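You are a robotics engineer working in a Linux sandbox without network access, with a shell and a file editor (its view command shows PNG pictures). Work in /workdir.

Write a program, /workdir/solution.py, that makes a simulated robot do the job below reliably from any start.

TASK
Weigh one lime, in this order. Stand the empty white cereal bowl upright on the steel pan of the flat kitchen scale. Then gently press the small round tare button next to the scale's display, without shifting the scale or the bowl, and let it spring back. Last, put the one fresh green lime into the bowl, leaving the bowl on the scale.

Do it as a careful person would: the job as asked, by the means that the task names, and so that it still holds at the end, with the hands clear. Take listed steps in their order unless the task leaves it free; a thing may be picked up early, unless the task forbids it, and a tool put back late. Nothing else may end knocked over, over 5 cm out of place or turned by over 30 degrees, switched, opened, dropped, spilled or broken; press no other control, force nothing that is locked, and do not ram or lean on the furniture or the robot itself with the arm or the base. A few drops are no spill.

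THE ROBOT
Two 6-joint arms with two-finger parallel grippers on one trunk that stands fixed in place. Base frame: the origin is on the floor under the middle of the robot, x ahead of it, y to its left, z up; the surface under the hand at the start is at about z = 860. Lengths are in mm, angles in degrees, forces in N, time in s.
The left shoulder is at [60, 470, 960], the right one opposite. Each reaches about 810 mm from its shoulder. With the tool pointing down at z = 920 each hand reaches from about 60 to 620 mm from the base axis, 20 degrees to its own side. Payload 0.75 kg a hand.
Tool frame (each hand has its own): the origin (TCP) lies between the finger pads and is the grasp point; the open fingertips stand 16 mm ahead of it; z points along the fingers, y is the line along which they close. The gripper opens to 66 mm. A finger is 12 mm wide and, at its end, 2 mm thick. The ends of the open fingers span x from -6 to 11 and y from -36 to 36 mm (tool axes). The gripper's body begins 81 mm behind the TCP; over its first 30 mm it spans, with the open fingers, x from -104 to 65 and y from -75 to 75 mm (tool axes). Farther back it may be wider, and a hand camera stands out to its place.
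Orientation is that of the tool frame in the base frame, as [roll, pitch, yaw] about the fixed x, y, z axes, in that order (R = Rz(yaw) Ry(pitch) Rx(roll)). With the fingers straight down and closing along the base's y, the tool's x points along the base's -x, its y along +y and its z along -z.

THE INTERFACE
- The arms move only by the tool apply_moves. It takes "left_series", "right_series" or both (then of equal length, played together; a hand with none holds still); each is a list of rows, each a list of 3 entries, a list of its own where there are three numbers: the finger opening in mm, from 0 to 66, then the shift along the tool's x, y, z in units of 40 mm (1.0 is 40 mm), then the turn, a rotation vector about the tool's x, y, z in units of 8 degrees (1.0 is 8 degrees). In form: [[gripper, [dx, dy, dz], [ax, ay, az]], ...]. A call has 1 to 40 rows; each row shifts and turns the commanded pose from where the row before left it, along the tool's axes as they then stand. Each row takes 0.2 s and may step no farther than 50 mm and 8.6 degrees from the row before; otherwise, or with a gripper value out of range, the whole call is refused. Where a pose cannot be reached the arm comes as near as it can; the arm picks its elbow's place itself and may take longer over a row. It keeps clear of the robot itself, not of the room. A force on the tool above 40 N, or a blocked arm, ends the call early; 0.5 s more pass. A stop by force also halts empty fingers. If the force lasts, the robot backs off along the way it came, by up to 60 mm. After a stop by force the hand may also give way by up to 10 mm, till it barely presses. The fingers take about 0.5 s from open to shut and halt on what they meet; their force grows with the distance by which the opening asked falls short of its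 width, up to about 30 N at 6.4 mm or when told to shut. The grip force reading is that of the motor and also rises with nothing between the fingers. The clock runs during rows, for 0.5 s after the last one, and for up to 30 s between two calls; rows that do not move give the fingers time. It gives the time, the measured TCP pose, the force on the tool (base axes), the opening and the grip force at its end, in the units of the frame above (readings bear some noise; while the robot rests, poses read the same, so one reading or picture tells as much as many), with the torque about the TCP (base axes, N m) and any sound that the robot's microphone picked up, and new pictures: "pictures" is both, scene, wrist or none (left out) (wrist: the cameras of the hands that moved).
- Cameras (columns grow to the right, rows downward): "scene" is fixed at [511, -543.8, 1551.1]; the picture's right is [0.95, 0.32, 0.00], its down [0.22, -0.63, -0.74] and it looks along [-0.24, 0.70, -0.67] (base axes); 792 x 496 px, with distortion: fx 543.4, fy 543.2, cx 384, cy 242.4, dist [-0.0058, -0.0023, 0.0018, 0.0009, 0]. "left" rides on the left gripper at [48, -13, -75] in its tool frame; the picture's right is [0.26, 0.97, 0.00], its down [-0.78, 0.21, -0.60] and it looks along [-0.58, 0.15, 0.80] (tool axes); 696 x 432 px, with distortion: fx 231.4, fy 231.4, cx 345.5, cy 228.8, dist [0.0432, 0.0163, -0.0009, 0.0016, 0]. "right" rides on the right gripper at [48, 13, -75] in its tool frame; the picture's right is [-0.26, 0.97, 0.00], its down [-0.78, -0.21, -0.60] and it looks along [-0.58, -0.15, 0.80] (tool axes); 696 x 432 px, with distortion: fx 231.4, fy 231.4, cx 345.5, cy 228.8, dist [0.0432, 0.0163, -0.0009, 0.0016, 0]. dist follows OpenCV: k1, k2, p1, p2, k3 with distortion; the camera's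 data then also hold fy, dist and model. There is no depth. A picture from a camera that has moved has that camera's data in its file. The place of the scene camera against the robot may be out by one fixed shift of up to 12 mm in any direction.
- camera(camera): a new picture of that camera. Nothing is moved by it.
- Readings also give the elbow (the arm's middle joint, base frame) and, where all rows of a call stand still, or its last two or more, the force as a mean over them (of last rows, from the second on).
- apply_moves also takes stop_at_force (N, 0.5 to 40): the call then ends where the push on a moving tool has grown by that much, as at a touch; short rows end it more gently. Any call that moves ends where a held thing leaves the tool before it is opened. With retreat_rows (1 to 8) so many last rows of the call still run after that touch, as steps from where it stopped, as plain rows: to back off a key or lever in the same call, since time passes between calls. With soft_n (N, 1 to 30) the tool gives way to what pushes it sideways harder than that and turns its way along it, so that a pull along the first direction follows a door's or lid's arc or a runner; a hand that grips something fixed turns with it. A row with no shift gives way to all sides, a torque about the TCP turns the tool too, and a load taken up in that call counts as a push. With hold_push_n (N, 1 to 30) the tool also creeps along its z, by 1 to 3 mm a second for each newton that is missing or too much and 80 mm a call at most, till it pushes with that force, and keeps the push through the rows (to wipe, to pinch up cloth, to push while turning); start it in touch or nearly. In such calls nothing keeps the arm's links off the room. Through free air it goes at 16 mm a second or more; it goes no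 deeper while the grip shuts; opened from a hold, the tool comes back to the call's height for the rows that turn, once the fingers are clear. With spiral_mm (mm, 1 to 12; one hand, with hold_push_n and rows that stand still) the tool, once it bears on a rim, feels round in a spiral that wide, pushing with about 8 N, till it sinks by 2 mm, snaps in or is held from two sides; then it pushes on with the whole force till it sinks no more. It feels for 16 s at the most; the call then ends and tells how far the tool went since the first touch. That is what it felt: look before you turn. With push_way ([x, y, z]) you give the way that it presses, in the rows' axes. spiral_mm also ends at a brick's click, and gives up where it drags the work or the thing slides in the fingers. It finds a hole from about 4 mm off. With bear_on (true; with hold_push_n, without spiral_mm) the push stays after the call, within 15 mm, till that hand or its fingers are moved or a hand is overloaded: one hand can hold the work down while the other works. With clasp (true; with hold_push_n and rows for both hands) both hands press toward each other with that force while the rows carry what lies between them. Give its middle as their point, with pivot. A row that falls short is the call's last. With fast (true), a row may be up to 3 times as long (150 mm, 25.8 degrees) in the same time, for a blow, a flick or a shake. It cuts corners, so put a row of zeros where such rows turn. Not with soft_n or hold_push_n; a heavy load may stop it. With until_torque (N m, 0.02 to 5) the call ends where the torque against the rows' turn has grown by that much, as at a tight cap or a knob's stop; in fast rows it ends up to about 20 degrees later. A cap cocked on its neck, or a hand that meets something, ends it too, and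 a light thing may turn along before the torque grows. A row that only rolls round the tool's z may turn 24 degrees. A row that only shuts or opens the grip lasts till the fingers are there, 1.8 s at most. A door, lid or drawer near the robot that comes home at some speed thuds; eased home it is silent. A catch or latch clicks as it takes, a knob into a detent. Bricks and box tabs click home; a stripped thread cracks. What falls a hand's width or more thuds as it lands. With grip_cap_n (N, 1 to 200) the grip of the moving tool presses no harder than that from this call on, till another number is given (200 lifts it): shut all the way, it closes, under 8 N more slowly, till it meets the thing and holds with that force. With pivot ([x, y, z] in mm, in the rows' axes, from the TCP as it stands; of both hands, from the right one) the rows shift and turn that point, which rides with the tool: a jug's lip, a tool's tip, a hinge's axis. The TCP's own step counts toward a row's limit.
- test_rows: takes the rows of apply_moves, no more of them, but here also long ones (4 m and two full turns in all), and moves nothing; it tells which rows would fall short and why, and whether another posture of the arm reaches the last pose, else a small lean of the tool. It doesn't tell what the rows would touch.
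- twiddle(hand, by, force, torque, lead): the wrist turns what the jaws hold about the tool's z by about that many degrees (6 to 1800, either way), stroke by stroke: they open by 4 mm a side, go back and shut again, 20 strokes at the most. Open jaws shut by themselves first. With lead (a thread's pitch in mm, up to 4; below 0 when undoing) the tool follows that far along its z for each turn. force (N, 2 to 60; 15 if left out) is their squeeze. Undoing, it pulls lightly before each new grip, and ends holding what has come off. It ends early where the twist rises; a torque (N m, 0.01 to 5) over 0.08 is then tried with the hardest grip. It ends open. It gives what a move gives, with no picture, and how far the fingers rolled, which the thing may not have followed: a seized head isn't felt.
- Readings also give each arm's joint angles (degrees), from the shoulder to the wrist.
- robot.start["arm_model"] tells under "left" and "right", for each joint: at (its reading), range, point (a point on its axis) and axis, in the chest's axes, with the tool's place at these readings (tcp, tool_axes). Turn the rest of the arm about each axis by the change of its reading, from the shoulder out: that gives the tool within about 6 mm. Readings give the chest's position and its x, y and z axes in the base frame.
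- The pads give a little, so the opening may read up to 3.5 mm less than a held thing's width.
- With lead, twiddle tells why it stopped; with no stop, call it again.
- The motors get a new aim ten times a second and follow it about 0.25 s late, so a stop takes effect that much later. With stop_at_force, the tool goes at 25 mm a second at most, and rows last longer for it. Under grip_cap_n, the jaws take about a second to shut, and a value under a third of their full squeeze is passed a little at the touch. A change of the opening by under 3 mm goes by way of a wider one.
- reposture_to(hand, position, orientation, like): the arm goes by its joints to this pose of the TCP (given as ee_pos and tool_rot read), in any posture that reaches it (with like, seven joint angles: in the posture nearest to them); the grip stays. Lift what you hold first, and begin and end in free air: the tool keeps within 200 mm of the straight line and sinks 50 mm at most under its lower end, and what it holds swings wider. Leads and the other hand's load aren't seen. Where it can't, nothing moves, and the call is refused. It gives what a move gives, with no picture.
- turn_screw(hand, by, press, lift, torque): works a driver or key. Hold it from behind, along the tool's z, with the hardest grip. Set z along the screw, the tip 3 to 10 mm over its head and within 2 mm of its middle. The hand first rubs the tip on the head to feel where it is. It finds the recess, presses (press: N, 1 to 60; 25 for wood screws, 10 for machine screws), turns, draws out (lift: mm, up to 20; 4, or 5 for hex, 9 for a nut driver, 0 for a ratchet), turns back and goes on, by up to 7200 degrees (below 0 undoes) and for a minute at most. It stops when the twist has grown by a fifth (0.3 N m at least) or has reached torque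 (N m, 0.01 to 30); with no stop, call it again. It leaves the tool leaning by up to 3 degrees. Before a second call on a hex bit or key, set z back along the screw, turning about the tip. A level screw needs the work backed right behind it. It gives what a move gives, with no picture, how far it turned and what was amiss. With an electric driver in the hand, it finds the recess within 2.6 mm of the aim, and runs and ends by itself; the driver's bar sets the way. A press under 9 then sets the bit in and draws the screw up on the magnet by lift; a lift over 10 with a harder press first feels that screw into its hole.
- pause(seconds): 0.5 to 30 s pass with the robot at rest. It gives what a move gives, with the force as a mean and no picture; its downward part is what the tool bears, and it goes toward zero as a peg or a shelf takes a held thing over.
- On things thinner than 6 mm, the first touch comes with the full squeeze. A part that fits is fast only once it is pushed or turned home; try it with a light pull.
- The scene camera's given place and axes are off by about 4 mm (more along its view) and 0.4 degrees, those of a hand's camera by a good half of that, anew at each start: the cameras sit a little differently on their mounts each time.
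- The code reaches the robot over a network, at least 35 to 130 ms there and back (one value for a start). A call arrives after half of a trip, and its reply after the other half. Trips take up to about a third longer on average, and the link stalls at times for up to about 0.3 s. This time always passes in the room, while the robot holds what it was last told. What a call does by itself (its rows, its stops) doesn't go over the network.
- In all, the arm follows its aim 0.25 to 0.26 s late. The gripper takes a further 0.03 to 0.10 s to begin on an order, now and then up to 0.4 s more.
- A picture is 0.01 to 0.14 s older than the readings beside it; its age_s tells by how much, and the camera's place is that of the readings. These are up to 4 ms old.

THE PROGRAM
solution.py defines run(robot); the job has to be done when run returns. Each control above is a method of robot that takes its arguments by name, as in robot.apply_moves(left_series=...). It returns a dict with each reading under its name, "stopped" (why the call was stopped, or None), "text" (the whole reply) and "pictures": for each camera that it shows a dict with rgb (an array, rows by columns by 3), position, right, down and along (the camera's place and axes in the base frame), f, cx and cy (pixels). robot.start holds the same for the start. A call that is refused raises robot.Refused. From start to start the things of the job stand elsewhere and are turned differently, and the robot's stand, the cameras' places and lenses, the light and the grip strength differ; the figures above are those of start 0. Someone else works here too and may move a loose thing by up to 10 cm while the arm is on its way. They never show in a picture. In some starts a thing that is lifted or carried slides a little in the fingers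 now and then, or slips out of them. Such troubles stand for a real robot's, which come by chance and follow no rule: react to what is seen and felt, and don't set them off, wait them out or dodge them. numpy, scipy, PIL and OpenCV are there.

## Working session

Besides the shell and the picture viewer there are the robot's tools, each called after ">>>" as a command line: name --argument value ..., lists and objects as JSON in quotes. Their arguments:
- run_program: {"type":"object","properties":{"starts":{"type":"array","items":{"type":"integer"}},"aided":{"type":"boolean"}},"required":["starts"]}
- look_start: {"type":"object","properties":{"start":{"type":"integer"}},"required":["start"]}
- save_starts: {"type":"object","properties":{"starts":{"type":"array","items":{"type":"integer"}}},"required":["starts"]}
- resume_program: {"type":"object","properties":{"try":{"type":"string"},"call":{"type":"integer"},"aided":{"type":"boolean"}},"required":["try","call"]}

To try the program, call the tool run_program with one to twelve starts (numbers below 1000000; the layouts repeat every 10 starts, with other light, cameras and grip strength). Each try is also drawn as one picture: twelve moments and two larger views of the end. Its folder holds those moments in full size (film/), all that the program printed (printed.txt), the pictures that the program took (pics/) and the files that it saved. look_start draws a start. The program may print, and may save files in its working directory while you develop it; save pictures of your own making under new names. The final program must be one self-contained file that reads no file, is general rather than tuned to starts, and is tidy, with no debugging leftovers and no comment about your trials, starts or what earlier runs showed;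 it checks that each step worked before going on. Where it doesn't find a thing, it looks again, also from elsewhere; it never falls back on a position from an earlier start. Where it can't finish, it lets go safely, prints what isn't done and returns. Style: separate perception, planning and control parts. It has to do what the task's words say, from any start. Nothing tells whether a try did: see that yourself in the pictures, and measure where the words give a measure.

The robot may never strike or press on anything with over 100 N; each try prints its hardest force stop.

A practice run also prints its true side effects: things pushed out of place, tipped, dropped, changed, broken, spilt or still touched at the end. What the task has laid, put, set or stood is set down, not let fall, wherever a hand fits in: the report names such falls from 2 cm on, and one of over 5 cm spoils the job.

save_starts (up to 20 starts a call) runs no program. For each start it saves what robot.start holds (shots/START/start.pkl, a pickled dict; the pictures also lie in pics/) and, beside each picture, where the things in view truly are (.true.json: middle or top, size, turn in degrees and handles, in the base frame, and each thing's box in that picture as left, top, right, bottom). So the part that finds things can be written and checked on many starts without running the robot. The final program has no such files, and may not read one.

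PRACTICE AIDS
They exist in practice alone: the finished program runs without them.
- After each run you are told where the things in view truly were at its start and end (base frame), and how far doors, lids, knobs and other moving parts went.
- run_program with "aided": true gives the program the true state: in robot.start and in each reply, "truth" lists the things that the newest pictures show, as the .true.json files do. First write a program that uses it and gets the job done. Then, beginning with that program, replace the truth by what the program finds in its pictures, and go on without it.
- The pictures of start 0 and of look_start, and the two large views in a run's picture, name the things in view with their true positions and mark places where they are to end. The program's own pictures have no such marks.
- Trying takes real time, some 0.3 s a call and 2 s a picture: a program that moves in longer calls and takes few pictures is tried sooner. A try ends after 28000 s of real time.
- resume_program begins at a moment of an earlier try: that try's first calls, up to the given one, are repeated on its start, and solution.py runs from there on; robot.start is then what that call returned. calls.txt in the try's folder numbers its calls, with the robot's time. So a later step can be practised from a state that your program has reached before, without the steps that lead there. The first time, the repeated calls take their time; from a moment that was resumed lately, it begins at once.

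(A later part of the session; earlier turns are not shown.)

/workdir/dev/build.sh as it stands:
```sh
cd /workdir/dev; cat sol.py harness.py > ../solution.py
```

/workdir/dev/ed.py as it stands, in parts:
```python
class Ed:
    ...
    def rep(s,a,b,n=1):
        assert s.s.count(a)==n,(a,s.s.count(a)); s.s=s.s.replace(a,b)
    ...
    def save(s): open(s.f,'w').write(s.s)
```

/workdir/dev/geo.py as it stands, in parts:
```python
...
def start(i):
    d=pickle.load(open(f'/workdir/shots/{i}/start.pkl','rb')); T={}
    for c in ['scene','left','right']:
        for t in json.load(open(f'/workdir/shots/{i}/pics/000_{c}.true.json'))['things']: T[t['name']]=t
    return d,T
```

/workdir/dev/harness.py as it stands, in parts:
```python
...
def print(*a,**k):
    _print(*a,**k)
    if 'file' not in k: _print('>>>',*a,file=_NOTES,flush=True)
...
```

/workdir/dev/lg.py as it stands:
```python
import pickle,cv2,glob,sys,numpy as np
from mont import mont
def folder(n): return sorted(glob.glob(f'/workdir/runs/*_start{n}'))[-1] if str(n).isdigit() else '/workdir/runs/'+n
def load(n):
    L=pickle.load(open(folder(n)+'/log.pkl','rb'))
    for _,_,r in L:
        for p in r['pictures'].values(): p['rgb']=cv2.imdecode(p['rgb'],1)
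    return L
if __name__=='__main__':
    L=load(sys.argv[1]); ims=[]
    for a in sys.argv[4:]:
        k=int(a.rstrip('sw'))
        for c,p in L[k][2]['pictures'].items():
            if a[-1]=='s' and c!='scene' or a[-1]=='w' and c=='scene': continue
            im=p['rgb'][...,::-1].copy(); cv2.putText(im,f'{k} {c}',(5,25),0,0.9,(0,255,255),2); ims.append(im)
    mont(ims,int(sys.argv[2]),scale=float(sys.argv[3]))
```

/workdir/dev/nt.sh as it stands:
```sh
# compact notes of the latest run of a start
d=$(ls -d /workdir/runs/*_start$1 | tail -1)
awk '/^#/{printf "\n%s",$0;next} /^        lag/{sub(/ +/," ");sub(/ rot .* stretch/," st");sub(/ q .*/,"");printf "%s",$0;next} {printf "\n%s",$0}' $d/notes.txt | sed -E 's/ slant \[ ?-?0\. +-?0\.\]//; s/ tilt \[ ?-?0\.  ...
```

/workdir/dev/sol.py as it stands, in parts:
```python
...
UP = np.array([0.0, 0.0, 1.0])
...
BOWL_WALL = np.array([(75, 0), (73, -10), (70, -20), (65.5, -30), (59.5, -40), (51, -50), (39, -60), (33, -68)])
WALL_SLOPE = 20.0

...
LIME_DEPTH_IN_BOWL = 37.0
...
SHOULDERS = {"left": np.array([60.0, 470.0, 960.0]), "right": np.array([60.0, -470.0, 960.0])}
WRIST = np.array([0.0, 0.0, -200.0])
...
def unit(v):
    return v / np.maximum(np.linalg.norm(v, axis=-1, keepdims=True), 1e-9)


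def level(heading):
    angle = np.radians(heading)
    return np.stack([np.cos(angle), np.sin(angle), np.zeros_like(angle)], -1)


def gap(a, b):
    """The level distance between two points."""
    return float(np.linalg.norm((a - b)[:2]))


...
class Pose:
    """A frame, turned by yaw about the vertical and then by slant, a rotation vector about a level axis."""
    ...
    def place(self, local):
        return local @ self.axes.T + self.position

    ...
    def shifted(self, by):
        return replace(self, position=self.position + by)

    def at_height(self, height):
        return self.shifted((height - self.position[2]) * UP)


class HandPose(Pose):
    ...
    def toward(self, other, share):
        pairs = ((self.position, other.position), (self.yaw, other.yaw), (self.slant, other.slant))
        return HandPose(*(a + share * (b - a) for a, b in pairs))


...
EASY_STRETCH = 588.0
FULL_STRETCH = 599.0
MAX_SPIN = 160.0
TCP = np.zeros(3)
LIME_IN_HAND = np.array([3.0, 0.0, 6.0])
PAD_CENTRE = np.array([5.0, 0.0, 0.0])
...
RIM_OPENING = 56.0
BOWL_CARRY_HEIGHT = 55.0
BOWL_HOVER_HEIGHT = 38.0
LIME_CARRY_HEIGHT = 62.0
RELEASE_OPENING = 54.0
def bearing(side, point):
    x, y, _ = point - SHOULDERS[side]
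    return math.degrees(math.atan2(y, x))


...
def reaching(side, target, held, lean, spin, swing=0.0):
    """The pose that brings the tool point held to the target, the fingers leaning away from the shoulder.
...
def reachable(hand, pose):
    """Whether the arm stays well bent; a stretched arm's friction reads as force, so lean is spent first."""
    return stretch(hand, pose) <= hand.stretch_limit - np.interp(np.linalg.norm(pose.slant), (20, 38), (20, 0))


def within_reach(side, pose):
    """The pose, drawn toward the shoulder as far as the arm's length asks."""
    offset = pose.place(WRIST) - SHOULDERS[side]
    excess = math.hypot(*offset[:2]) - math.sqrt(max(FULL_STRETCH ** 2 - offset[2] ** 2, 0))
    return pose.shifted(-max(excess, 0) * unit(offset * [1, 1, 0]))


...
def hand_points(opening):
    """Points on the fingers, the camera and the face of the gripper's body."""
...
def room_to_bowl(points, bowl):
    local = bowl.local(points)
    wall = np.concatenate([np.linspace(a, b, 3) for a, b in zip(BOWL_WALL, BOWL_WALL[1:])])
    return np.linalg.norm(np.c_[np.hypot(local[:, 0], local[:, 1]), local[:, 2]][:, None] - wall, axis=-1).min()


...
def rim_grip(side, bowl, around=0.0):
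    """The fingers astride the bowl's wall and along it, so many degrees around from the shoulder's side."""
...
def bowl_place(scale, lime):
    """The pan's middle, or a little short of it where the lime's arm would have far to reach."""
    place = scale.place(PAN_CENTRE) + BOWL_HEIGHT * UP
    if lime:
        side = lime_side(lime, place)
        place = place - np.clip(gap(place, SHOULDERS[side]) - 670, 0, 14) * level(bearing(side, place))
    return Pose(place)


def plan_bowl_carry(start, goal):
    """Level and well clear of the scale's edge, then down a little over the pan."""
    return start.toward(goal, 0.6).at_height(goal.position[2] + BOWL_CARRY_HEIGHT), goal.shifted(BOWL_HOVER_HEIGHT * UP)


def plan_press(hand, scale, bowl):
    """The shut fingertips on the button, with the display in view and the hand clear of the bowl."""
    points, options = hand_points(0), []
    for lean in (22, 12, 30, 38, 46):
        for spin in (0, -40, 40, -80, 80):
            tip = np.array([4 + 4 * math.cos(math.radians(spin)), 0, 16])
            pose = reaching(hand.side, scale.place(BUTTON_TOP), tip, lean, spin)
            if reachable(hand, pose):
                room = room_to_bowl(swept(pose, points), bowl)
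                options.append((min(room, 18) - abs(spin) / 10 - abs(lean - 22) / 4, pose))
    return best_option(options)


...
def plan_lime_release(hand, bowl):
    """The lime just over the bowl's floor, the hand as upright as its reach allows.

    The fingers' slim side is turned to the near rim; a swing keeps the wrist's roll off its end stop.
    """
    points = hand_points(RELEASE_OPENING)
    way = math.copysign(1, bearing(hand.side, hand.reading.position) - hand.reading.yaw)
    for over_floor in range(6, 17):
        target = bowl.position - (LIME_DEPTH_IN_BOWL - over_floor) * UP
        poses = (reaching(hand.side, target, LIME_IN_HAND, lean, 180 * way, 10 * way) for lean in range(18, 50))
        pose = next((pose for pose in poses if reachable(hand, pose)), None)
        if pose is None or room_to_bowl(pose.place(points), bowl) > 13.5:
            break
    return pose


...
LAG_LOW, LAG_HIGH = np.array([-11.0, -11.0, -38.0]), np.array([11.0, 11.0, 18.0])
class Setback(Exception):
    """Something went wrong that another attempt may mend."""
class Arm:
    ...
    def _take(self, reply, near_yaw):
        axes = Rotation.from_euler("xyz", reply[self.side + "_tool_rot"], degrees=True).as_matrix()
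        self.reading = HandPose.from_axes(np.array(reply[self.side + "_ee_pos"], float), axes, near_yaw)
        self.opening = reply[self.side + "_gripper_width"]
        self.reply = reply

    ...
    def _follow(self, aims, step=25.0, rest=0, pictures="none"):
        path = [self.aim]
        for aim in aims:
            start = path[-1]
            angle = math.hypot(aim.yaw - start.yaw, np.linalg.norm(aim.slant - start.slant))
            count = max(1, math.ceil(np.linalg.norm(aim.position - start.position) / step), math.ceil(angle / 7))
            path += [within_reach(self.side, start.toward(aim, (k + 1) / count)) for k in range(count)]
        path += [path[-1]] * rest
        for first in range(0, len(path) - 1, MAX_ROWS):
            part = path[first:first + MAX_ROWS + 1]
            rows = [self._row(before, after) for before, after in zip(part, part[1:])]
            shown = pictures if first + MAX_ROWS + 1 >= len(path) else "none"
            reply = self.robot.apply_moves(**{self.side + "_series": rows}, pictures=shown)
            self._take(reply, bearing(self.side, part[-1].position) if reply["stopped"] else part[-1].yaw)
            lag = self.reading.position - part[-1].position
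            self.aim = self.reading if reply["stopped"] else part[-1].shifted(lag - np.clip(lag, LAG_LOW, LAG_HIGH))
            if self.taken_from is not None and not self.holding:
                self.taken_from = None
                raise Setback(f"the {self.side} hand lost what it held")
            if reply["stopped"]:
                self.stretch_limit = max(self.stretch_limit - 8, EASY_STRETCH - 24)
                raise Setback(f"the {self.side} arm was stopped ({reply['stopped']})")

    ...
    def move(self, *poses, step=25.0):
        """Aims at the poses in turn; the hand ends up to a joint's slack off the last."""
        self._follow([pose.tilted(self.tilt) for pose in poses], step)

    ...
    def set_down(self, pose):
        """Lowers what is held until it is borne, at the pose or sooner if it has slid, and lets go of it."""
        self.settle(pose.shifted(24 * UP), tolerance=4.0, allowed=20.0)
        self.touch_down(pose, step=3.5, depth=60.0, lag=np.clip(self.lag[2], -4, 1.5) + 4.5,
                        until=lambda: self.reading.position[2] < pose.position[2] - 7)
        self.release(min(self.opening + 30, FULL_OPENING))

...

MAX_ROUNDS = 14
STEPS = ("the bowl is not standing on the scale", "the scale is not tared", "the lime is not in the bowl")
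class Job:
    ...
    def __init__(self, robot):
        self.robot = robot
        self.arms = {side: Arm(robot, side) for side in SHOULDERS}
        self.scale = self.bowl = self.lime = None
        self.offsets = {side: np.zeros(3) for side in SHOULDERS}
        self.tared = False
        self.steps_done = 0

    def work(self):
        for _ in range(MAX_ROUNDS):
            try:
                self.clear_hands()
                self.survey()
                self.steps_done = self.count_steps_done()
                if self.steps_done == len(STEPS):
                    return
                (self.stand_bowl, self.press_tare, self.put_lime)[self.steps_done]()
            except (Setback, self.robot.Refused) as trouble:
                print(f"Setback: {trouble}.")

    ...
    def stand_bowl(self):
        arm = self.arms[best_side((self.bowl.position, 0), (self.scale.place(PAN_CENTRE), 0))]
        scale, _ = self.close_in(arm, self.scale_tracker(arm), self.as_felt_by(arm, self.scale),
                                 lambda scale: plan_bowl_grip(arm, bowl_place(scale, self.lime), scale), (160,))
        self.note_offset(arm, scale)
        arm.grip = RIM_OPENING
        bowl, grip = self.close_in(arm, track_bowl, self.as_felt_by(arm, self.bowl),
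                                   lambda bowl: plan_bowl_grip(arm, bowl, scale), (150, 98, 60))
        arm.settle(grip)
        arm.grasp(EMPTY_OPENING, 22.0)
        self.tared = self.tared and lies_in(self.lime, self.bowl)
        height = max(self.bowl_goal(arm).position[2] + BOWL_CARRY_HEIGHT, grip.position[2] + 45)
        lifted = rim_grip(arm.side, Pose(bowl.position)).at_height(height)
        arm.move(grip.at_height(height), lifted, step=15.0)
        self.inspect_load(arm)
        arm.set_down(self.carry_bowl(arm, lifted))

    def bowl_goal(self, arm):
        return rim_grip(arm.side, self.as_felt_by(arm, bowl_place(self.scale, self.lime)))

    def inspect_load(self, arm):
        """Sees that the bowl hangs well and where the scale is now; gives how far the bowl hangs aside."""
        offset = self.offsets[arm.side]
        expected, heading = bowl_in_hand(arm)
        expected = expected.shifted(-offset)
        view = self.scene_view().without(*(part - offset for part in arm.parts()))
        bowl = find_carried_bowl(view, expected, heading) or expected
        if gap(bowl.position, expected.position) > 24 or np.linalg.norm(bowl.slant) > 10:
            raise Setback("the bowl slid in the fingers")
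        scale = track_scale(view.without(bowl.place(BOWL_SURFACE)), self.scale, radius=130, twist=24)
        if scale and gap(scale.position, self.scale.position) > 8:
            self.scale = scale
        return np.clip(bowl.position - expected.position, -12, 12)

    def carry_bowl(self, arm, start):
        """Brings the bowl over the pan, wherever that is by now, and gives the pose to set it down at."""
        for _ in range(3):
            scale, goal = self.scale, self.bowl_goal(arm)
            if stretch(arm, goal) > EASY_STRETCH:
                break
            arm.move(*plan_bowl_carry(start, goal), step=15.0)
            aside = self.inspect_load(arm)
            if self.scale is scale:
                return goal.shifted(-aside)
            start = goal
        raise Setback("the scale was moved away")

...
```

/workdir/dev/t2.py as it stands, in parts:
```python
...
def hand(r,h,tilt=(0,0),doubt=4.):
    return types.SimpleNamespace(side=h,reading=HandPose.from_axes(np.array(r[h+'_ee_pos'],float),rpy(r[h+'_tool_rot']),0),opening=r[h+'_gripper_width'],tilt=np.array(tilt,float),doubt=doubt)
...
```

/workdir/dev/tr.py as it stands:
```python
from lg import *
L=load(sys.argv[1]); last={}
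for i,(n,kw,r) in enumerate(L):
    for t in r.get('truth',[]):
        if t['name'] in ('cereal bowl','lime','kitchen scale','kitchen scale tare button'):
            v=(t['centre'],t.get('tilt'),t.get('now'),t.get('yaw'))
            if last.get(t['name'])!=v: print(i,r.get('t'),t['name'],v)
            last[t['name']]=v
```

View /workdir/runs/011_start18/film.png

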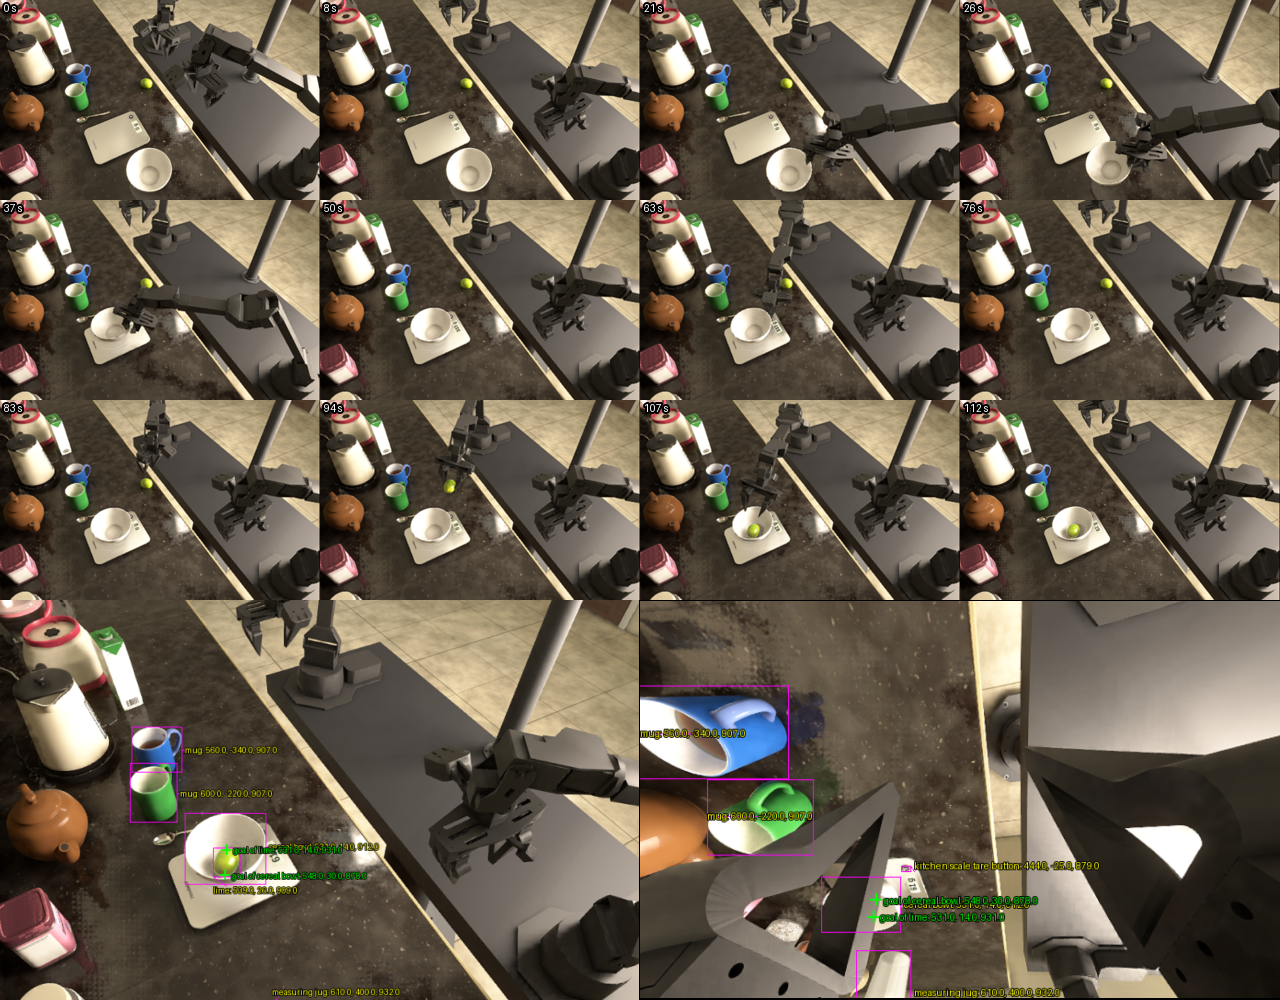

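```bash
cd /workdir/dev; cat > t7.py <<'E'
from sol import *
import sol
class H: pass
for side,pan in (('right',(548,30)),('right',(548,-20)),('right',(498,-20)),('left',(548,30)),('left',(498,-20))):
  for off in (14,8,0):
    for beyond in (0,6,12):
        h=H(); h.side=side; h.tilt=np.zeros(2); h.stretch_limit=EASY_STRETCH
        p=np.array([*pan,946.]); d=level(bearing(side,p)); p=p-np.clip(gap(p,SHOULDERS[side])-670,0,off)*d
        bowl=Pose(p); pts=hand_points(RELEASE_OPENING); o=[]
        for of in (6,11,16):
            t=p-(LIME_DEPTH_IN_BOWL-of)*UP+beyond*d
            pose=next((q for q in (reaching(side,t,LIME_IN_HAND,l,180,10) for l in range(18,50)) if reachable(h,q)),None)
            P=pose.place(pts); r=[room_to_bowl(x[None],bowl) for x in P]; k=np.argmin(r)
            o.append(f"of{of} lean{np.linalg.norm(pose.slant):.0f} room{min(r):.1f} at{np.round(pts[k])}")
        print(side,pan,off,beyond,' | '.join(o))
    if gap(np.array([*pan,0]),SHOULDERS[side])<670: break
E
python3 t7.py; sh nt.sh 9 | tail -32; python3 tr.py 9 | tail -14
```

```text
right (548, 30) 14 0 of6 lean34 room10.4 at[-12. -50. -47.] | of11 lean35 room12.6 at[-12. -50. -47.] | of16 lean35 room16.5 at[-11.  48. -39.]
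right (548, 30) 14 6 of6 lean36 room10.8 at[-13.  53. -55.] | of11 lean36 room14.0 at[-12.  50. -47.] | of16 lean36 room17.4 at[-12.  50. -47.]
right (548, 30) 14 12 of6 lean37 room11.6 at[-13.  53. -55.] | of11 lean37 room15.4 at[-12.  50. -47.] | of16 lean37 room18.3 at[-12.  50. -47.]
right (548, 30) 8 0 of6 lean36 room9.1 at[-12.  50. -47.] | of11 lean36 room11.8 at[-12.  50. -47.] | of16 lean36 room15.7 at[-12.  50. -47.]
right (548, 30) 8 6 of6 lean37 room9.8 at[-13.  53. -55.] | of11 lean37 room13.3 at[-12.  50. -47.] | of16 lean37 room16.6 at[-12.  50. -47.]
right (548, 30) 8 12 of6 lean38 room10.7 at[-13.  53. -55.] | of11 lean39 room13.6 at[-13.  53. -55.] | of16 lean39 room16.9 at[-12.  50. -47.]
right (548, 30) 0 0 of6 lean37 room8.5 at[-13. -53. -55.] | of11 lean38 room10.2 at[-12. -50. -47.] | of16 lean38 room14.0 at[-12. -50. -47.]
right (548, 30) 0 6 of6 lean39 room7.9 at[-13.  53. -55.] | of11 lean39 room11.9 at[-12.  50. -47.] | of16 lean40 room14.2 at[-12.  50. -47.]
right (548, 30) 0 12 of6 lean41 room7.1 at[-41. -11. -81.] | of11 lean41 room11.6 at[-41. -11. -81.] | of16 lean41 room15.4 at[-12.  50. -47.]
right (548, -20) 14 0 of6 lean30 room13.3 at[-12.  50. -47.] | of11 lean30 room16.6 at[-12.  50. -47.] | of16 lean30 room19.5 at[-11.  48. -39.]
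right (548, -20) 14 6 of6 lean31 room14.9 at[-12.  50. -47.] | of11 lean31 room17.7 at[-12.  50. -47.] | of16 lean32 room20.4 at[-11.  48. -39.]
right (548, -20) 14 12 of6 lean32 room16.0 at[-13.  53. -55.] | of11 lean33 room18.0 at[-12.  50. -47.] | of16 lean33 room21.3 at[-12.  50. -47.]
right (498, -20) 14 0 of6 lean22 room19.1 at[-12. -50. -47.] | of11 lean22 room21.6 at[-11.  48. -39.] | of16 lean23 room23.8 at[-11.  48. -39.]
right (498, -20) 14 6 of6 lean23 room19.1 at[-4. 29. 16.] | of11 lean24 room22.3 at[-11.  48. -39.] | of16 lean24 room24.9 at[-11.  48. -39.]
right (498, -20) 14 12 of6 lean25 room17.3 at[-4. 29. 16.] | of11 lean25 room21.0 at[-4. 29. 16.] | of16 lean25 room24.6 at[10. 29. 16.]
left (548, 30) 14 0 of6 lean28 room14.8 at[-12. -50. -47.] | of11 lean28 room18.2 at[-12. -50. -47.] | of16 lean29 room20.1 at[-11. -48. -39.]
left (548, 30) 14 6 of6 lean30 room15.5 at[-12.  50. -47.] | of11 lean30 room18.5 at[-12.  50. -47.] | of16 lean30 room21.5 at[-11.  48. -39.]
left (548, 30) 14 12 of6 lean31 room16.8 at[-12.  50. -47.] | of11 lean31 room19.4 at[-12.  50. -47.] | of16 lean31 room22.6 at[-11.  48. -39.]
left (498, -20) 14 0 of6 lean28 room14.8 at[-12. -50. -47.] | of11 lean29 room17.4 at[-12. -50. -47.] | of16 lean29 room20.1 at[-11. -48. -39.]
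left (498, -20) 14 6 of6 lean30 room15.5 at[-12.  50. -47.] | of11 lean30 room18.5 at[-12.  50. -47.] | of16 lean30 room21.5 at[-11.  48. -39.]
left (498, -20) 14 12 of6 lean31 room16.8 at[-12.  50. -47.] | of11 lean31 room19.4 at[-12.  50. -47.] | of16 lean31 room22.6 at[-11.  48. -39.]
 track_lime: [276.6 -57.2 884. ] yaw 1.7 tilt [ 0.8 -0.4] sup 1.00 seen 1.00 (0.2s)
#49 t82.4 r n5 [274.4, -69.9, 962.0] F[0.3, 1.5, 5.0] w66.1/0.1 ['right'] lag [ 0.1 -2.8 -2.5] st 471
 track_lime: [278.5 -56.4 883.4] yaw 176.9 tilt [ 0.8 -0.4] sup 0.98 seen 1.00 (0.2s)
#50 t84.4 r n4 [276.9, -65.2, 932.5] F[0.8, 0.8, 5.6] w66.1/0.2 ['right'] lag [-1.3 -2.4 -1.8] st 464
 track_lime: [279.1 -55.9 882. ] yaw 3.4 tilt [ 0.8 -0.4] sup 0.93 seen 1.00 (0.2s)
#51 t86.3 r n4 [281.6, -55.4, 888.4] F[-0.6, 3.8, 5.9] w66.1/0.2 lag [-1.3 -1.3 -1.6] st 459
#52 t87.7 r n3 [282.1, -55.3, 887.4] F[1.4, 3.5, 7.8] w41.7/31.5 lag [-0.8 -1.2 -2.6] st 459
 plan_lime_release: [494.3 -31.4 920.8] yaw -124.6 lean 20
#53 t92.7 r n26 [345.8, -62.5, 942.6] F[-8.1, -10.1, -1.1] w41.6/30.6 lag [ -3.2 -3.9 -38. ] st 506
 plan_lime_release: [494.3 -31.4 920.8] yaw -124.6 lean 20
#54 t94.8 r n8 [470.0, -56.8, 985.3] F[-15.5, -13.5, -5.5] w41.5/30.2 ['right'] lag [ -2.9 5.6 -38. ] st 568
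 track_bowl: [505.4 -20.7 943.7] yaw 0.0 tilt [ 0.9 -0.3] sup 0.94 seen 0.31 (0.2s)
 plan_lime_release: [502.5 -24.8 917.1] yaw -124.8 lean 22
#55 t96.5 r n4 [483.8, -41.2, 946.5] F[-3.4, -2.4, 2.3] w41.5/30.1 ['right'] lag [ -3.4 5.8 -37.4] st 565
 track_bowl: [505.7 -20.9 944.3] yaw -0.0 tilt [ 0.9 -0.2] sup 1.00 seen 0.30 (0.1s)
 plan_lime_release: [502.8 -25. 917.8] yaw -124.8 lean 22
#56 t98.0 r n4 [490.3, -35.4, 920.0] F[-15.0, -14.6, 0.1] w41.5/29.6 ['right'] lag [ -3.5 2.5 -36.7] st 566
 track_bowl: None
#57 t99.8 r n5 [494.5, -27.9, 968.6] F[-21.8, -19.8, -7.4] w41.5/30.6 ['right'] lag [ -2.9 4.9 -38. ] st 589
 track_bowl: [501.7 -23.1 944.5] yaw 0.0 tilt [ 0.9 -0.2] sup 0.94 seen 0.43 (0.2s)
 plan_lime_release: [498.9 -27.2 918. ] yaw -124.7 lean 21
#58 t101.6 r n5 [497.9, -24.7, 922.7] F[3.4, 4.0, 4.7] w41.5/30.0 lag [ -3.9 7.4 -33.3] st 578
#59 t103.4 r n3 [497.9, -25.0, 922.2] F[2.8, 3.4, 2.0] w54.5/0.1 lag [ -3.9 7.1 -33.8] st 578
#60 t104.9 r n5 [490.1, -37.5, 967.4] F[0.1, 0.4, -8.0] w54.5/0.0 lag [ -2.4 8.5 -38. ] st 581
#61 t111.7 r n31 [280.5, -319.9, 1111.8] F[8.3, 7.6, 4.7] w66.2/0.0 lag [11. 0.1 -8.2] st 441
#62 t112.5 r n0 [273.4, -318.5, 1114.4] F[9.3, 5.1, 5.0] w66.2/0.2 {'hand': 'right', 'position': [269.5, -320.0, 1120.0], 'orientation': [-179.80021966253054, 0.9497452833504018, -89.99834416276595], 'like': [33.9, -16.6
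#63 tNone {'camera': 'scene'} ['scene'] 
 track_scale: [478.1 -21.1 882.3] yaw 0.3 sup 0.98 seen 0.84 (0.3s)
 find_scale_and_bowl: [478.1 -21.1 882.3] yaw 0.3 sup 0.98 seen 0.84 (0.9s)
 find_scale_and_bowl: [502.7 -24.5 950.3] yaw 0.0 sup 0.98 seen 1.00 (0.9s)
 find_lime: [501.5 -12.3 913.1] yaw 56.0 sup 1.00 seen 1.00 (0.2s)
>>> Done: the bowl is on the scale, tared, with the lime in it.
40 64.8 kitchen scale tare button ([394.0, -75.0, 877.0], None, 1.6, None)
41 65.7 kitchen scale tare button ([394.0, -75.0, 877.0], None, 2.0, None)
42 67.3 kitchen scale tare button ([394.0, -75.0, 879.0], None, -0.0, None)
52 87.7 lime ([283.0, -54.0, 883.0], 1, None, -172.0)
53 92.7 lime ([346.0, -62.0, 938.0], 18, None, 63.0)
54 94.8 cereal bowl ([508.0, -21.0, 912.0], 0, None, -98.0)
54 94.8 lime ([470.0, -56.0, 981.0], 26, None, 63.0)
55 96.5 lime ([484.0, -40.0, 942.0], 27, None, 63.0)
56 98.0 cereal bowl ([505.0, -22.0, 914.0], 4, None, -99.0)
56 98.0 lime ([490.0, -34.0, 916.0], 27, None, 63.0)
57 99.8 cereal bowl ([504.0, -23.0, 912.0], 0, None, -100.0)
57 99.8 lime ([494.0, -26.0, 964.0], 27, None, 63.0)
58 101.6 lime ([498.0, -24.0, 918.0], 27, None, 63.0)
59 103.4 lime ([503.0, -13.0, 909.0], 0, None, 64.0)
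```

```bash
cd /workdir/dev; cat tr.py; python3 - <<'E'
import pickle,glob,numpy as np
# height and tilt of the carried bowl, per run
for f in sorted(glob.glob('/workdir/runs/0*_start*/log.pkl')):
    n=f.split('/')[3]
    if n[:3] not in('008','011'): continue
    L=pickle.load(open(f,'rb')); o=[]
    for i,(nm,k,r) in enumerate(L):
        if 'left_series' in k and len(k['left_series'])>4 and r['left_gripper_width']<25 and r['left_grasp_force']>10 and r['left_gripper_width']>1:
            b=[t for t in r['truth'] if t['name']=='cereal bowl'] if isinstance(r['truth'],list) else []
            if b:
                b=b[0]; o.append((i,b,r['left_ee_pos'][2]))
    print(n,[(i,{k:v for k,v in b.items() if k in('middle','tilt','tilt_deg')},z) for i,b,z in o][:4])
print(b)
E
```

```text
from lg import *
L=load(sys.argv[1]); last={}
for i,(n,kw,r) in enumerate(L):
    for t in r.get('truth',[]):
        if t['name'] in ('cereal bowl','lime','kitchen scale','kitchen scale tare button'):
            v=(t['centre'],t.get('tilt'),t.get('now'),t.get('yaw'))
            if last.get(t['name'])!=v: print(i,r.get('t'),t['name'],v)
            last[t['name']]=v
008_start14 [(10, {'tilt': 2}, 972.1)]
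008_start15 [(10, {'tilt': 1}, 969.5)]
008_start16 [(10, {'tilt': 1}, 971.6)]
008_start17 [(25, {'tilt': 0}, 987.3)]
008_start18 [(10, {'tilt': 0}, 970.5)]
008_start19 [(11, {'tilt': 2}, 964.8)]
008_start20 [(10, {'tilt': 0}, 965.0)]
008_start21 [(15, {'tilt': 0}, 970.8)]
008_start22 [(10, {'tilt': 1}, 966.7)]
008_start23 [(14, {'tilt': 2}, 967.6)]
008_start24 [(10, {'tilt': 14}, 973.4), (12, {'tilt': 18}, 977.1), (14, {'tilt': 19}, 969.2), (16, {'tilt': 20}, 969.5)]
008_start25 [(10, {'tilt': 1}, 968.3)]
011_start0 [(12, {'tilt': 3}, 958.1), (14, {'tilt': 2}, 951.1)]
011_start13 [(12, {'tilt': 3}, 959.7), (14, {'tilt': 2}, 953.7)]
011_start16 [(13, {'tilt': 3}, 963.3), (36, {'tilt': 3}, 958.9), (38, {'tilt': 1}, 951.6)]
011_start17 [(12, {'tilt': 4}, 962.5), (14, {'tilt': 3}, 956.5)]
011_start18 [(12, {'tilt': 7}, 963.1), (14, {'tilt': 5}, 954.6)]
011_start24 [(16, {'tilt': 7}, 964.5), (39, {'tilt': 9}, 966.1), (41, {'tilt': 7}, 954.7)]
011_start5 [(17, {'tilt': 11}, 945.8), (41, {'tilt': 10}, 945.8), (43, {'tilt': 8}, 950.9)]
011_start9 [(12, {'tilt': 3}, 959.5), (14, {'tilt': 2}, 950.4)]
{'name': 'cereal bowl', 'centre': [496.0, -14.0, 930.0], 'size': [150.0, 148.0, 68.0], 'yaw': -99.0, 'tilt': 2, 'foot_top_z': [893.0, 967.0]}
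```

```bash
cd /workdir/dev; cp sol.py sol_v8.py; cat ed.py; cat > p1.py <<'E'
from ed import Ed
e=Ed()
e.rep("WALL_SLOPE = 20.0","WALL_SLOPE = 24.0")
e.rep("MAX_SPIN = 160.0\n","MAX_SPIN = 160.0\nFULL_ROLL = 167.0\n")
e.rep("BOWL_CARRY_HEIGHT = 55.0\nBOWL_HOVER_HEIGHT = 38.0","BOWL_LIFT_HEIGHT = 68.0\nBOWL_HOVER_HEIGHT = 46.0")
e.rep('''    """The pose, drawn toward the shoulder as far as the arm's length asks."""
    offset = pose.place(WRIST) - SHOULDERS[side]
    excess = math.hypot(*offset[:2]) - math.sqrt(max(FULL_STRETCH ** 2 - offset[2] ** 2, 0))
    return pose.shifted(-max(excess, 0) * unit(offset * [1, 1, 0]))
''','''    """The pose, drawn in and rolled back as far as the arm's length and the wrist's end stops ask."""
    offset = pose.place(WRIST) - SHOULDERS[side]
    excess = math.hypot(*offset[:2]) - math.sqrt(max(FULL_STRETCH ** 2 - offset[2] ** 2, 0))
    heading = bearing(side, pose.place(WRIST))
    yaw = heading + np.clip(pose.yaw - heading, -FULL_ROLL, FULL_ROLL)
    return replace(pose, yaw=yaw).shifted(-max(excess, 0) * unit(offset * [1, 1, 0]))
''')
e.rep("- 670, 0, 14)","- 670, 0, 11)")
e.rep('''def plan_bowl_carry(start, goal):
    """Level and well clear of the scale's edge, then down a little over the pan."""
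    return start.toward(goal, 0.6).at_height(goal.position[2] + BOWL_CARRY_HEIGHT), goal.shifted(BOWL_HOVER_HEIGHT * UP)


''','')
e.rep('''    for over_floor in range(6, 17):
        target = bowl.position - (LIME_DEPTH_IN_BOWL - over_floor) * UP
''','''    floor = bowl.position + 6 * level(bearing(hand.side, bowl.position)) - LIME_DEPTH_IN_BOWL * UP
    for height in range(6, 16):
        target = floor + height * UP
''')
e.rep("bowl) > 13.5:","bowl) > 15:")
e.rep('''            self._take(reply, bearing(self.side, part[-1].position) if reply["stopped"] else part[-1].yaw)
            lag = self.reading.position - part[-1].position
            self.aim = self.reading if reply["stopped"] else part[-1].shifted(lag - np.clip(lag, LAG_LOW, LAG_HIGH))
''','''            halt = reply["stopped"] or ("out of reach" if "out of reach" in reply["text"] else None)
            self._take(reply, bearing(self.side, part[-1].position) if halt else part[-1].yaw)
            lag = self.reading.position - part[-1].position
            self.aim = self.reading if halt else part[-1].shifted(lag - np.clip(lag, LAG_LOW, LAG_HIGH))
''')
e.rep('''            if reply["stopped"]:
                self.stretch_limit = max(self.stretch_limit - 8, EASY_STRETCH - 24)
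                raise Setback(f"the {self.side} arm was stopped ({reply['stopped']})")''','''            if halt:
                self.stretch_limit = max(self.stretch_limit - 8, EASY_STRETCH - 24)
                raise Setback(f"the {self.side} arm was stopped ({halt})")''')
e.rep("MAX_ROUNDS = 14","MAX_ROUNDS = 18")
e.rep('''        for _ in range(MAX_ROUNDS):
''','''        for rounds_left in reversed(range(MAX_ROUNDS)):
''')
e.rep('''                if self.steps_done == len(STEPS):
                    return
''','''                if self.steps_done == len(STEPS) or not rounds_left:
                    return
''')
e.rep('''        self.tared = False
        self.steps_done = 0
''','''        self.tared = False
        self.regrips = 0
        self.steps_done = 0
''')
e.rep('''        height = max(self.bowl_goal(arm).position[2] + BOWL_CARRY_HEIGHT, grip.position[2] + 45)
        lifted = rim_grip(arm.side, Pose(bowl.position)).at_height(height)
        arm.move(grip.at_height(height), lifted, step=15.0)
        self.inspect_load(arm)
        arm.set_down(self.carry_bowl(arm, lifted))
''','''        height = max(self.bowl_goal(arm).position[2], grip.position[2]) + BOWL_LIFT_HEIGHT
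        arm.move(grip.at_height(height), rim_grip(arm.side, Pose(bowl.position)).at_height(height), step=15.0)
        self.inspect_load(arm)
        arm.set_down(self.carry_bowl(arm))
''')
e.rep('''        if gap(bowl.position, expected.position) > 24 or np.linalg.norm(bowl.slant) > 10:
            raise Setback("the bowl slid in the fingers")
''','''        if gap(bowl.position, expected.position) > 24 or np.linalg.norm(bowl.slant) > 15 + 2 * self.regrips:
            self.regrips += 1
            raise Setback("the bowl slid in the fingers")
''')
e.rep("def carry_bowl(self, arm, start):","def carry_bowl(self, arm):")
e.rep("arm.move(*plan_bowl_carry(start, goal), step=15.0)","arm.move(goal.shifted(BOWL_HOVER_HEIGHT * UP), step=15.0)")
e.rep('''            start = goal
''','')
e.save()
E
python3 p1.py && sh build.sh && python3 -c "import sol" && grep -n "CARRY_HEIGHT" sol.py
```

```text
class Ed:
    def __init__(s,f='/workdir/dev/sol.py'): s.f=f; s.s=open(f).read()
    def rep(s,a,b,n=1):
        assert s.s.count(a)==n,(a,s.s.count(a)); s.s=s.s.replace(a,b)
    def block(s,a,b,new):
        i=s.s.index(a); j=s.s.index(b,i+1); s.s=s.s[:i]+new+s.s[j:]
    def save(s): open(s.f,'w').write(s.s)
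483:LIME_CARRY_HEIGHT = 62.0
662:    low = grip.position[2] + LIME_CARRY_HEIGHT
```

```bash
cd /workdir/dev; cat > p2.py <<'E'
from ed import Ed
e=Ed()
e.rep("BOWL_LIFT_HEIGHT = 68.0\nBOWL_HOVER_HEIGHT = 46.0","BOWL_CARRY_HEIGHT = 66.0\nBOWL_HOVER_HEIGHT = 42.0")
e.rep('''def plan_press(''','''def plan_bowl_carry(start, goal):
    """Level and well clear of the scale's edge, then down a little over the pan."""
    past_edge = start.toward(goal, 0.6).at_height(goal.position[2] + BOWL_CARRY_HEIGHT)
    return past_edge, goal.shifted(BOWL_HOVER_HEIGHT * UP)


def plan_press(''')
e.rep('''BOWL_LIFT_HEIGHT
        arm.move(grip.at_height(height), rim_grip(arm.side, Pose(bowl.position)).at_height(height), step=15.0)
        self.inspect_load(arm)
        arm.set_down(self.carry_bowl(arm))
''','''BOWL_CARRY_HEIGHT
        lifted = rim_grip(arm.side, Pose(bowl.position)).at_height(height)
        arm.move(grip.at_height(height), lifted, step=15.0)
        self.inspect_load(arm)
        arm.set_down(self.carry_bowl(arm, lifted))
''')
e.rep("def carry_bowl(self, arm):","def carry_bowl(self, arm, start):")
e.rep("arm.move(goal.shifted(BOWL_HOVER_HEIGHT * UP), step=15.0)","arm.move(*plan_bowl_carry(start, goal), step=15.0)")
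e.rep('''                return goal.shifted(-aside)
''','''                return goal.shifted(-aside)
            start = goal
''')
e.save()
E
python3 p2.py && sh build.sh && python3 -c "import sol"
```

```text
(no output)
```

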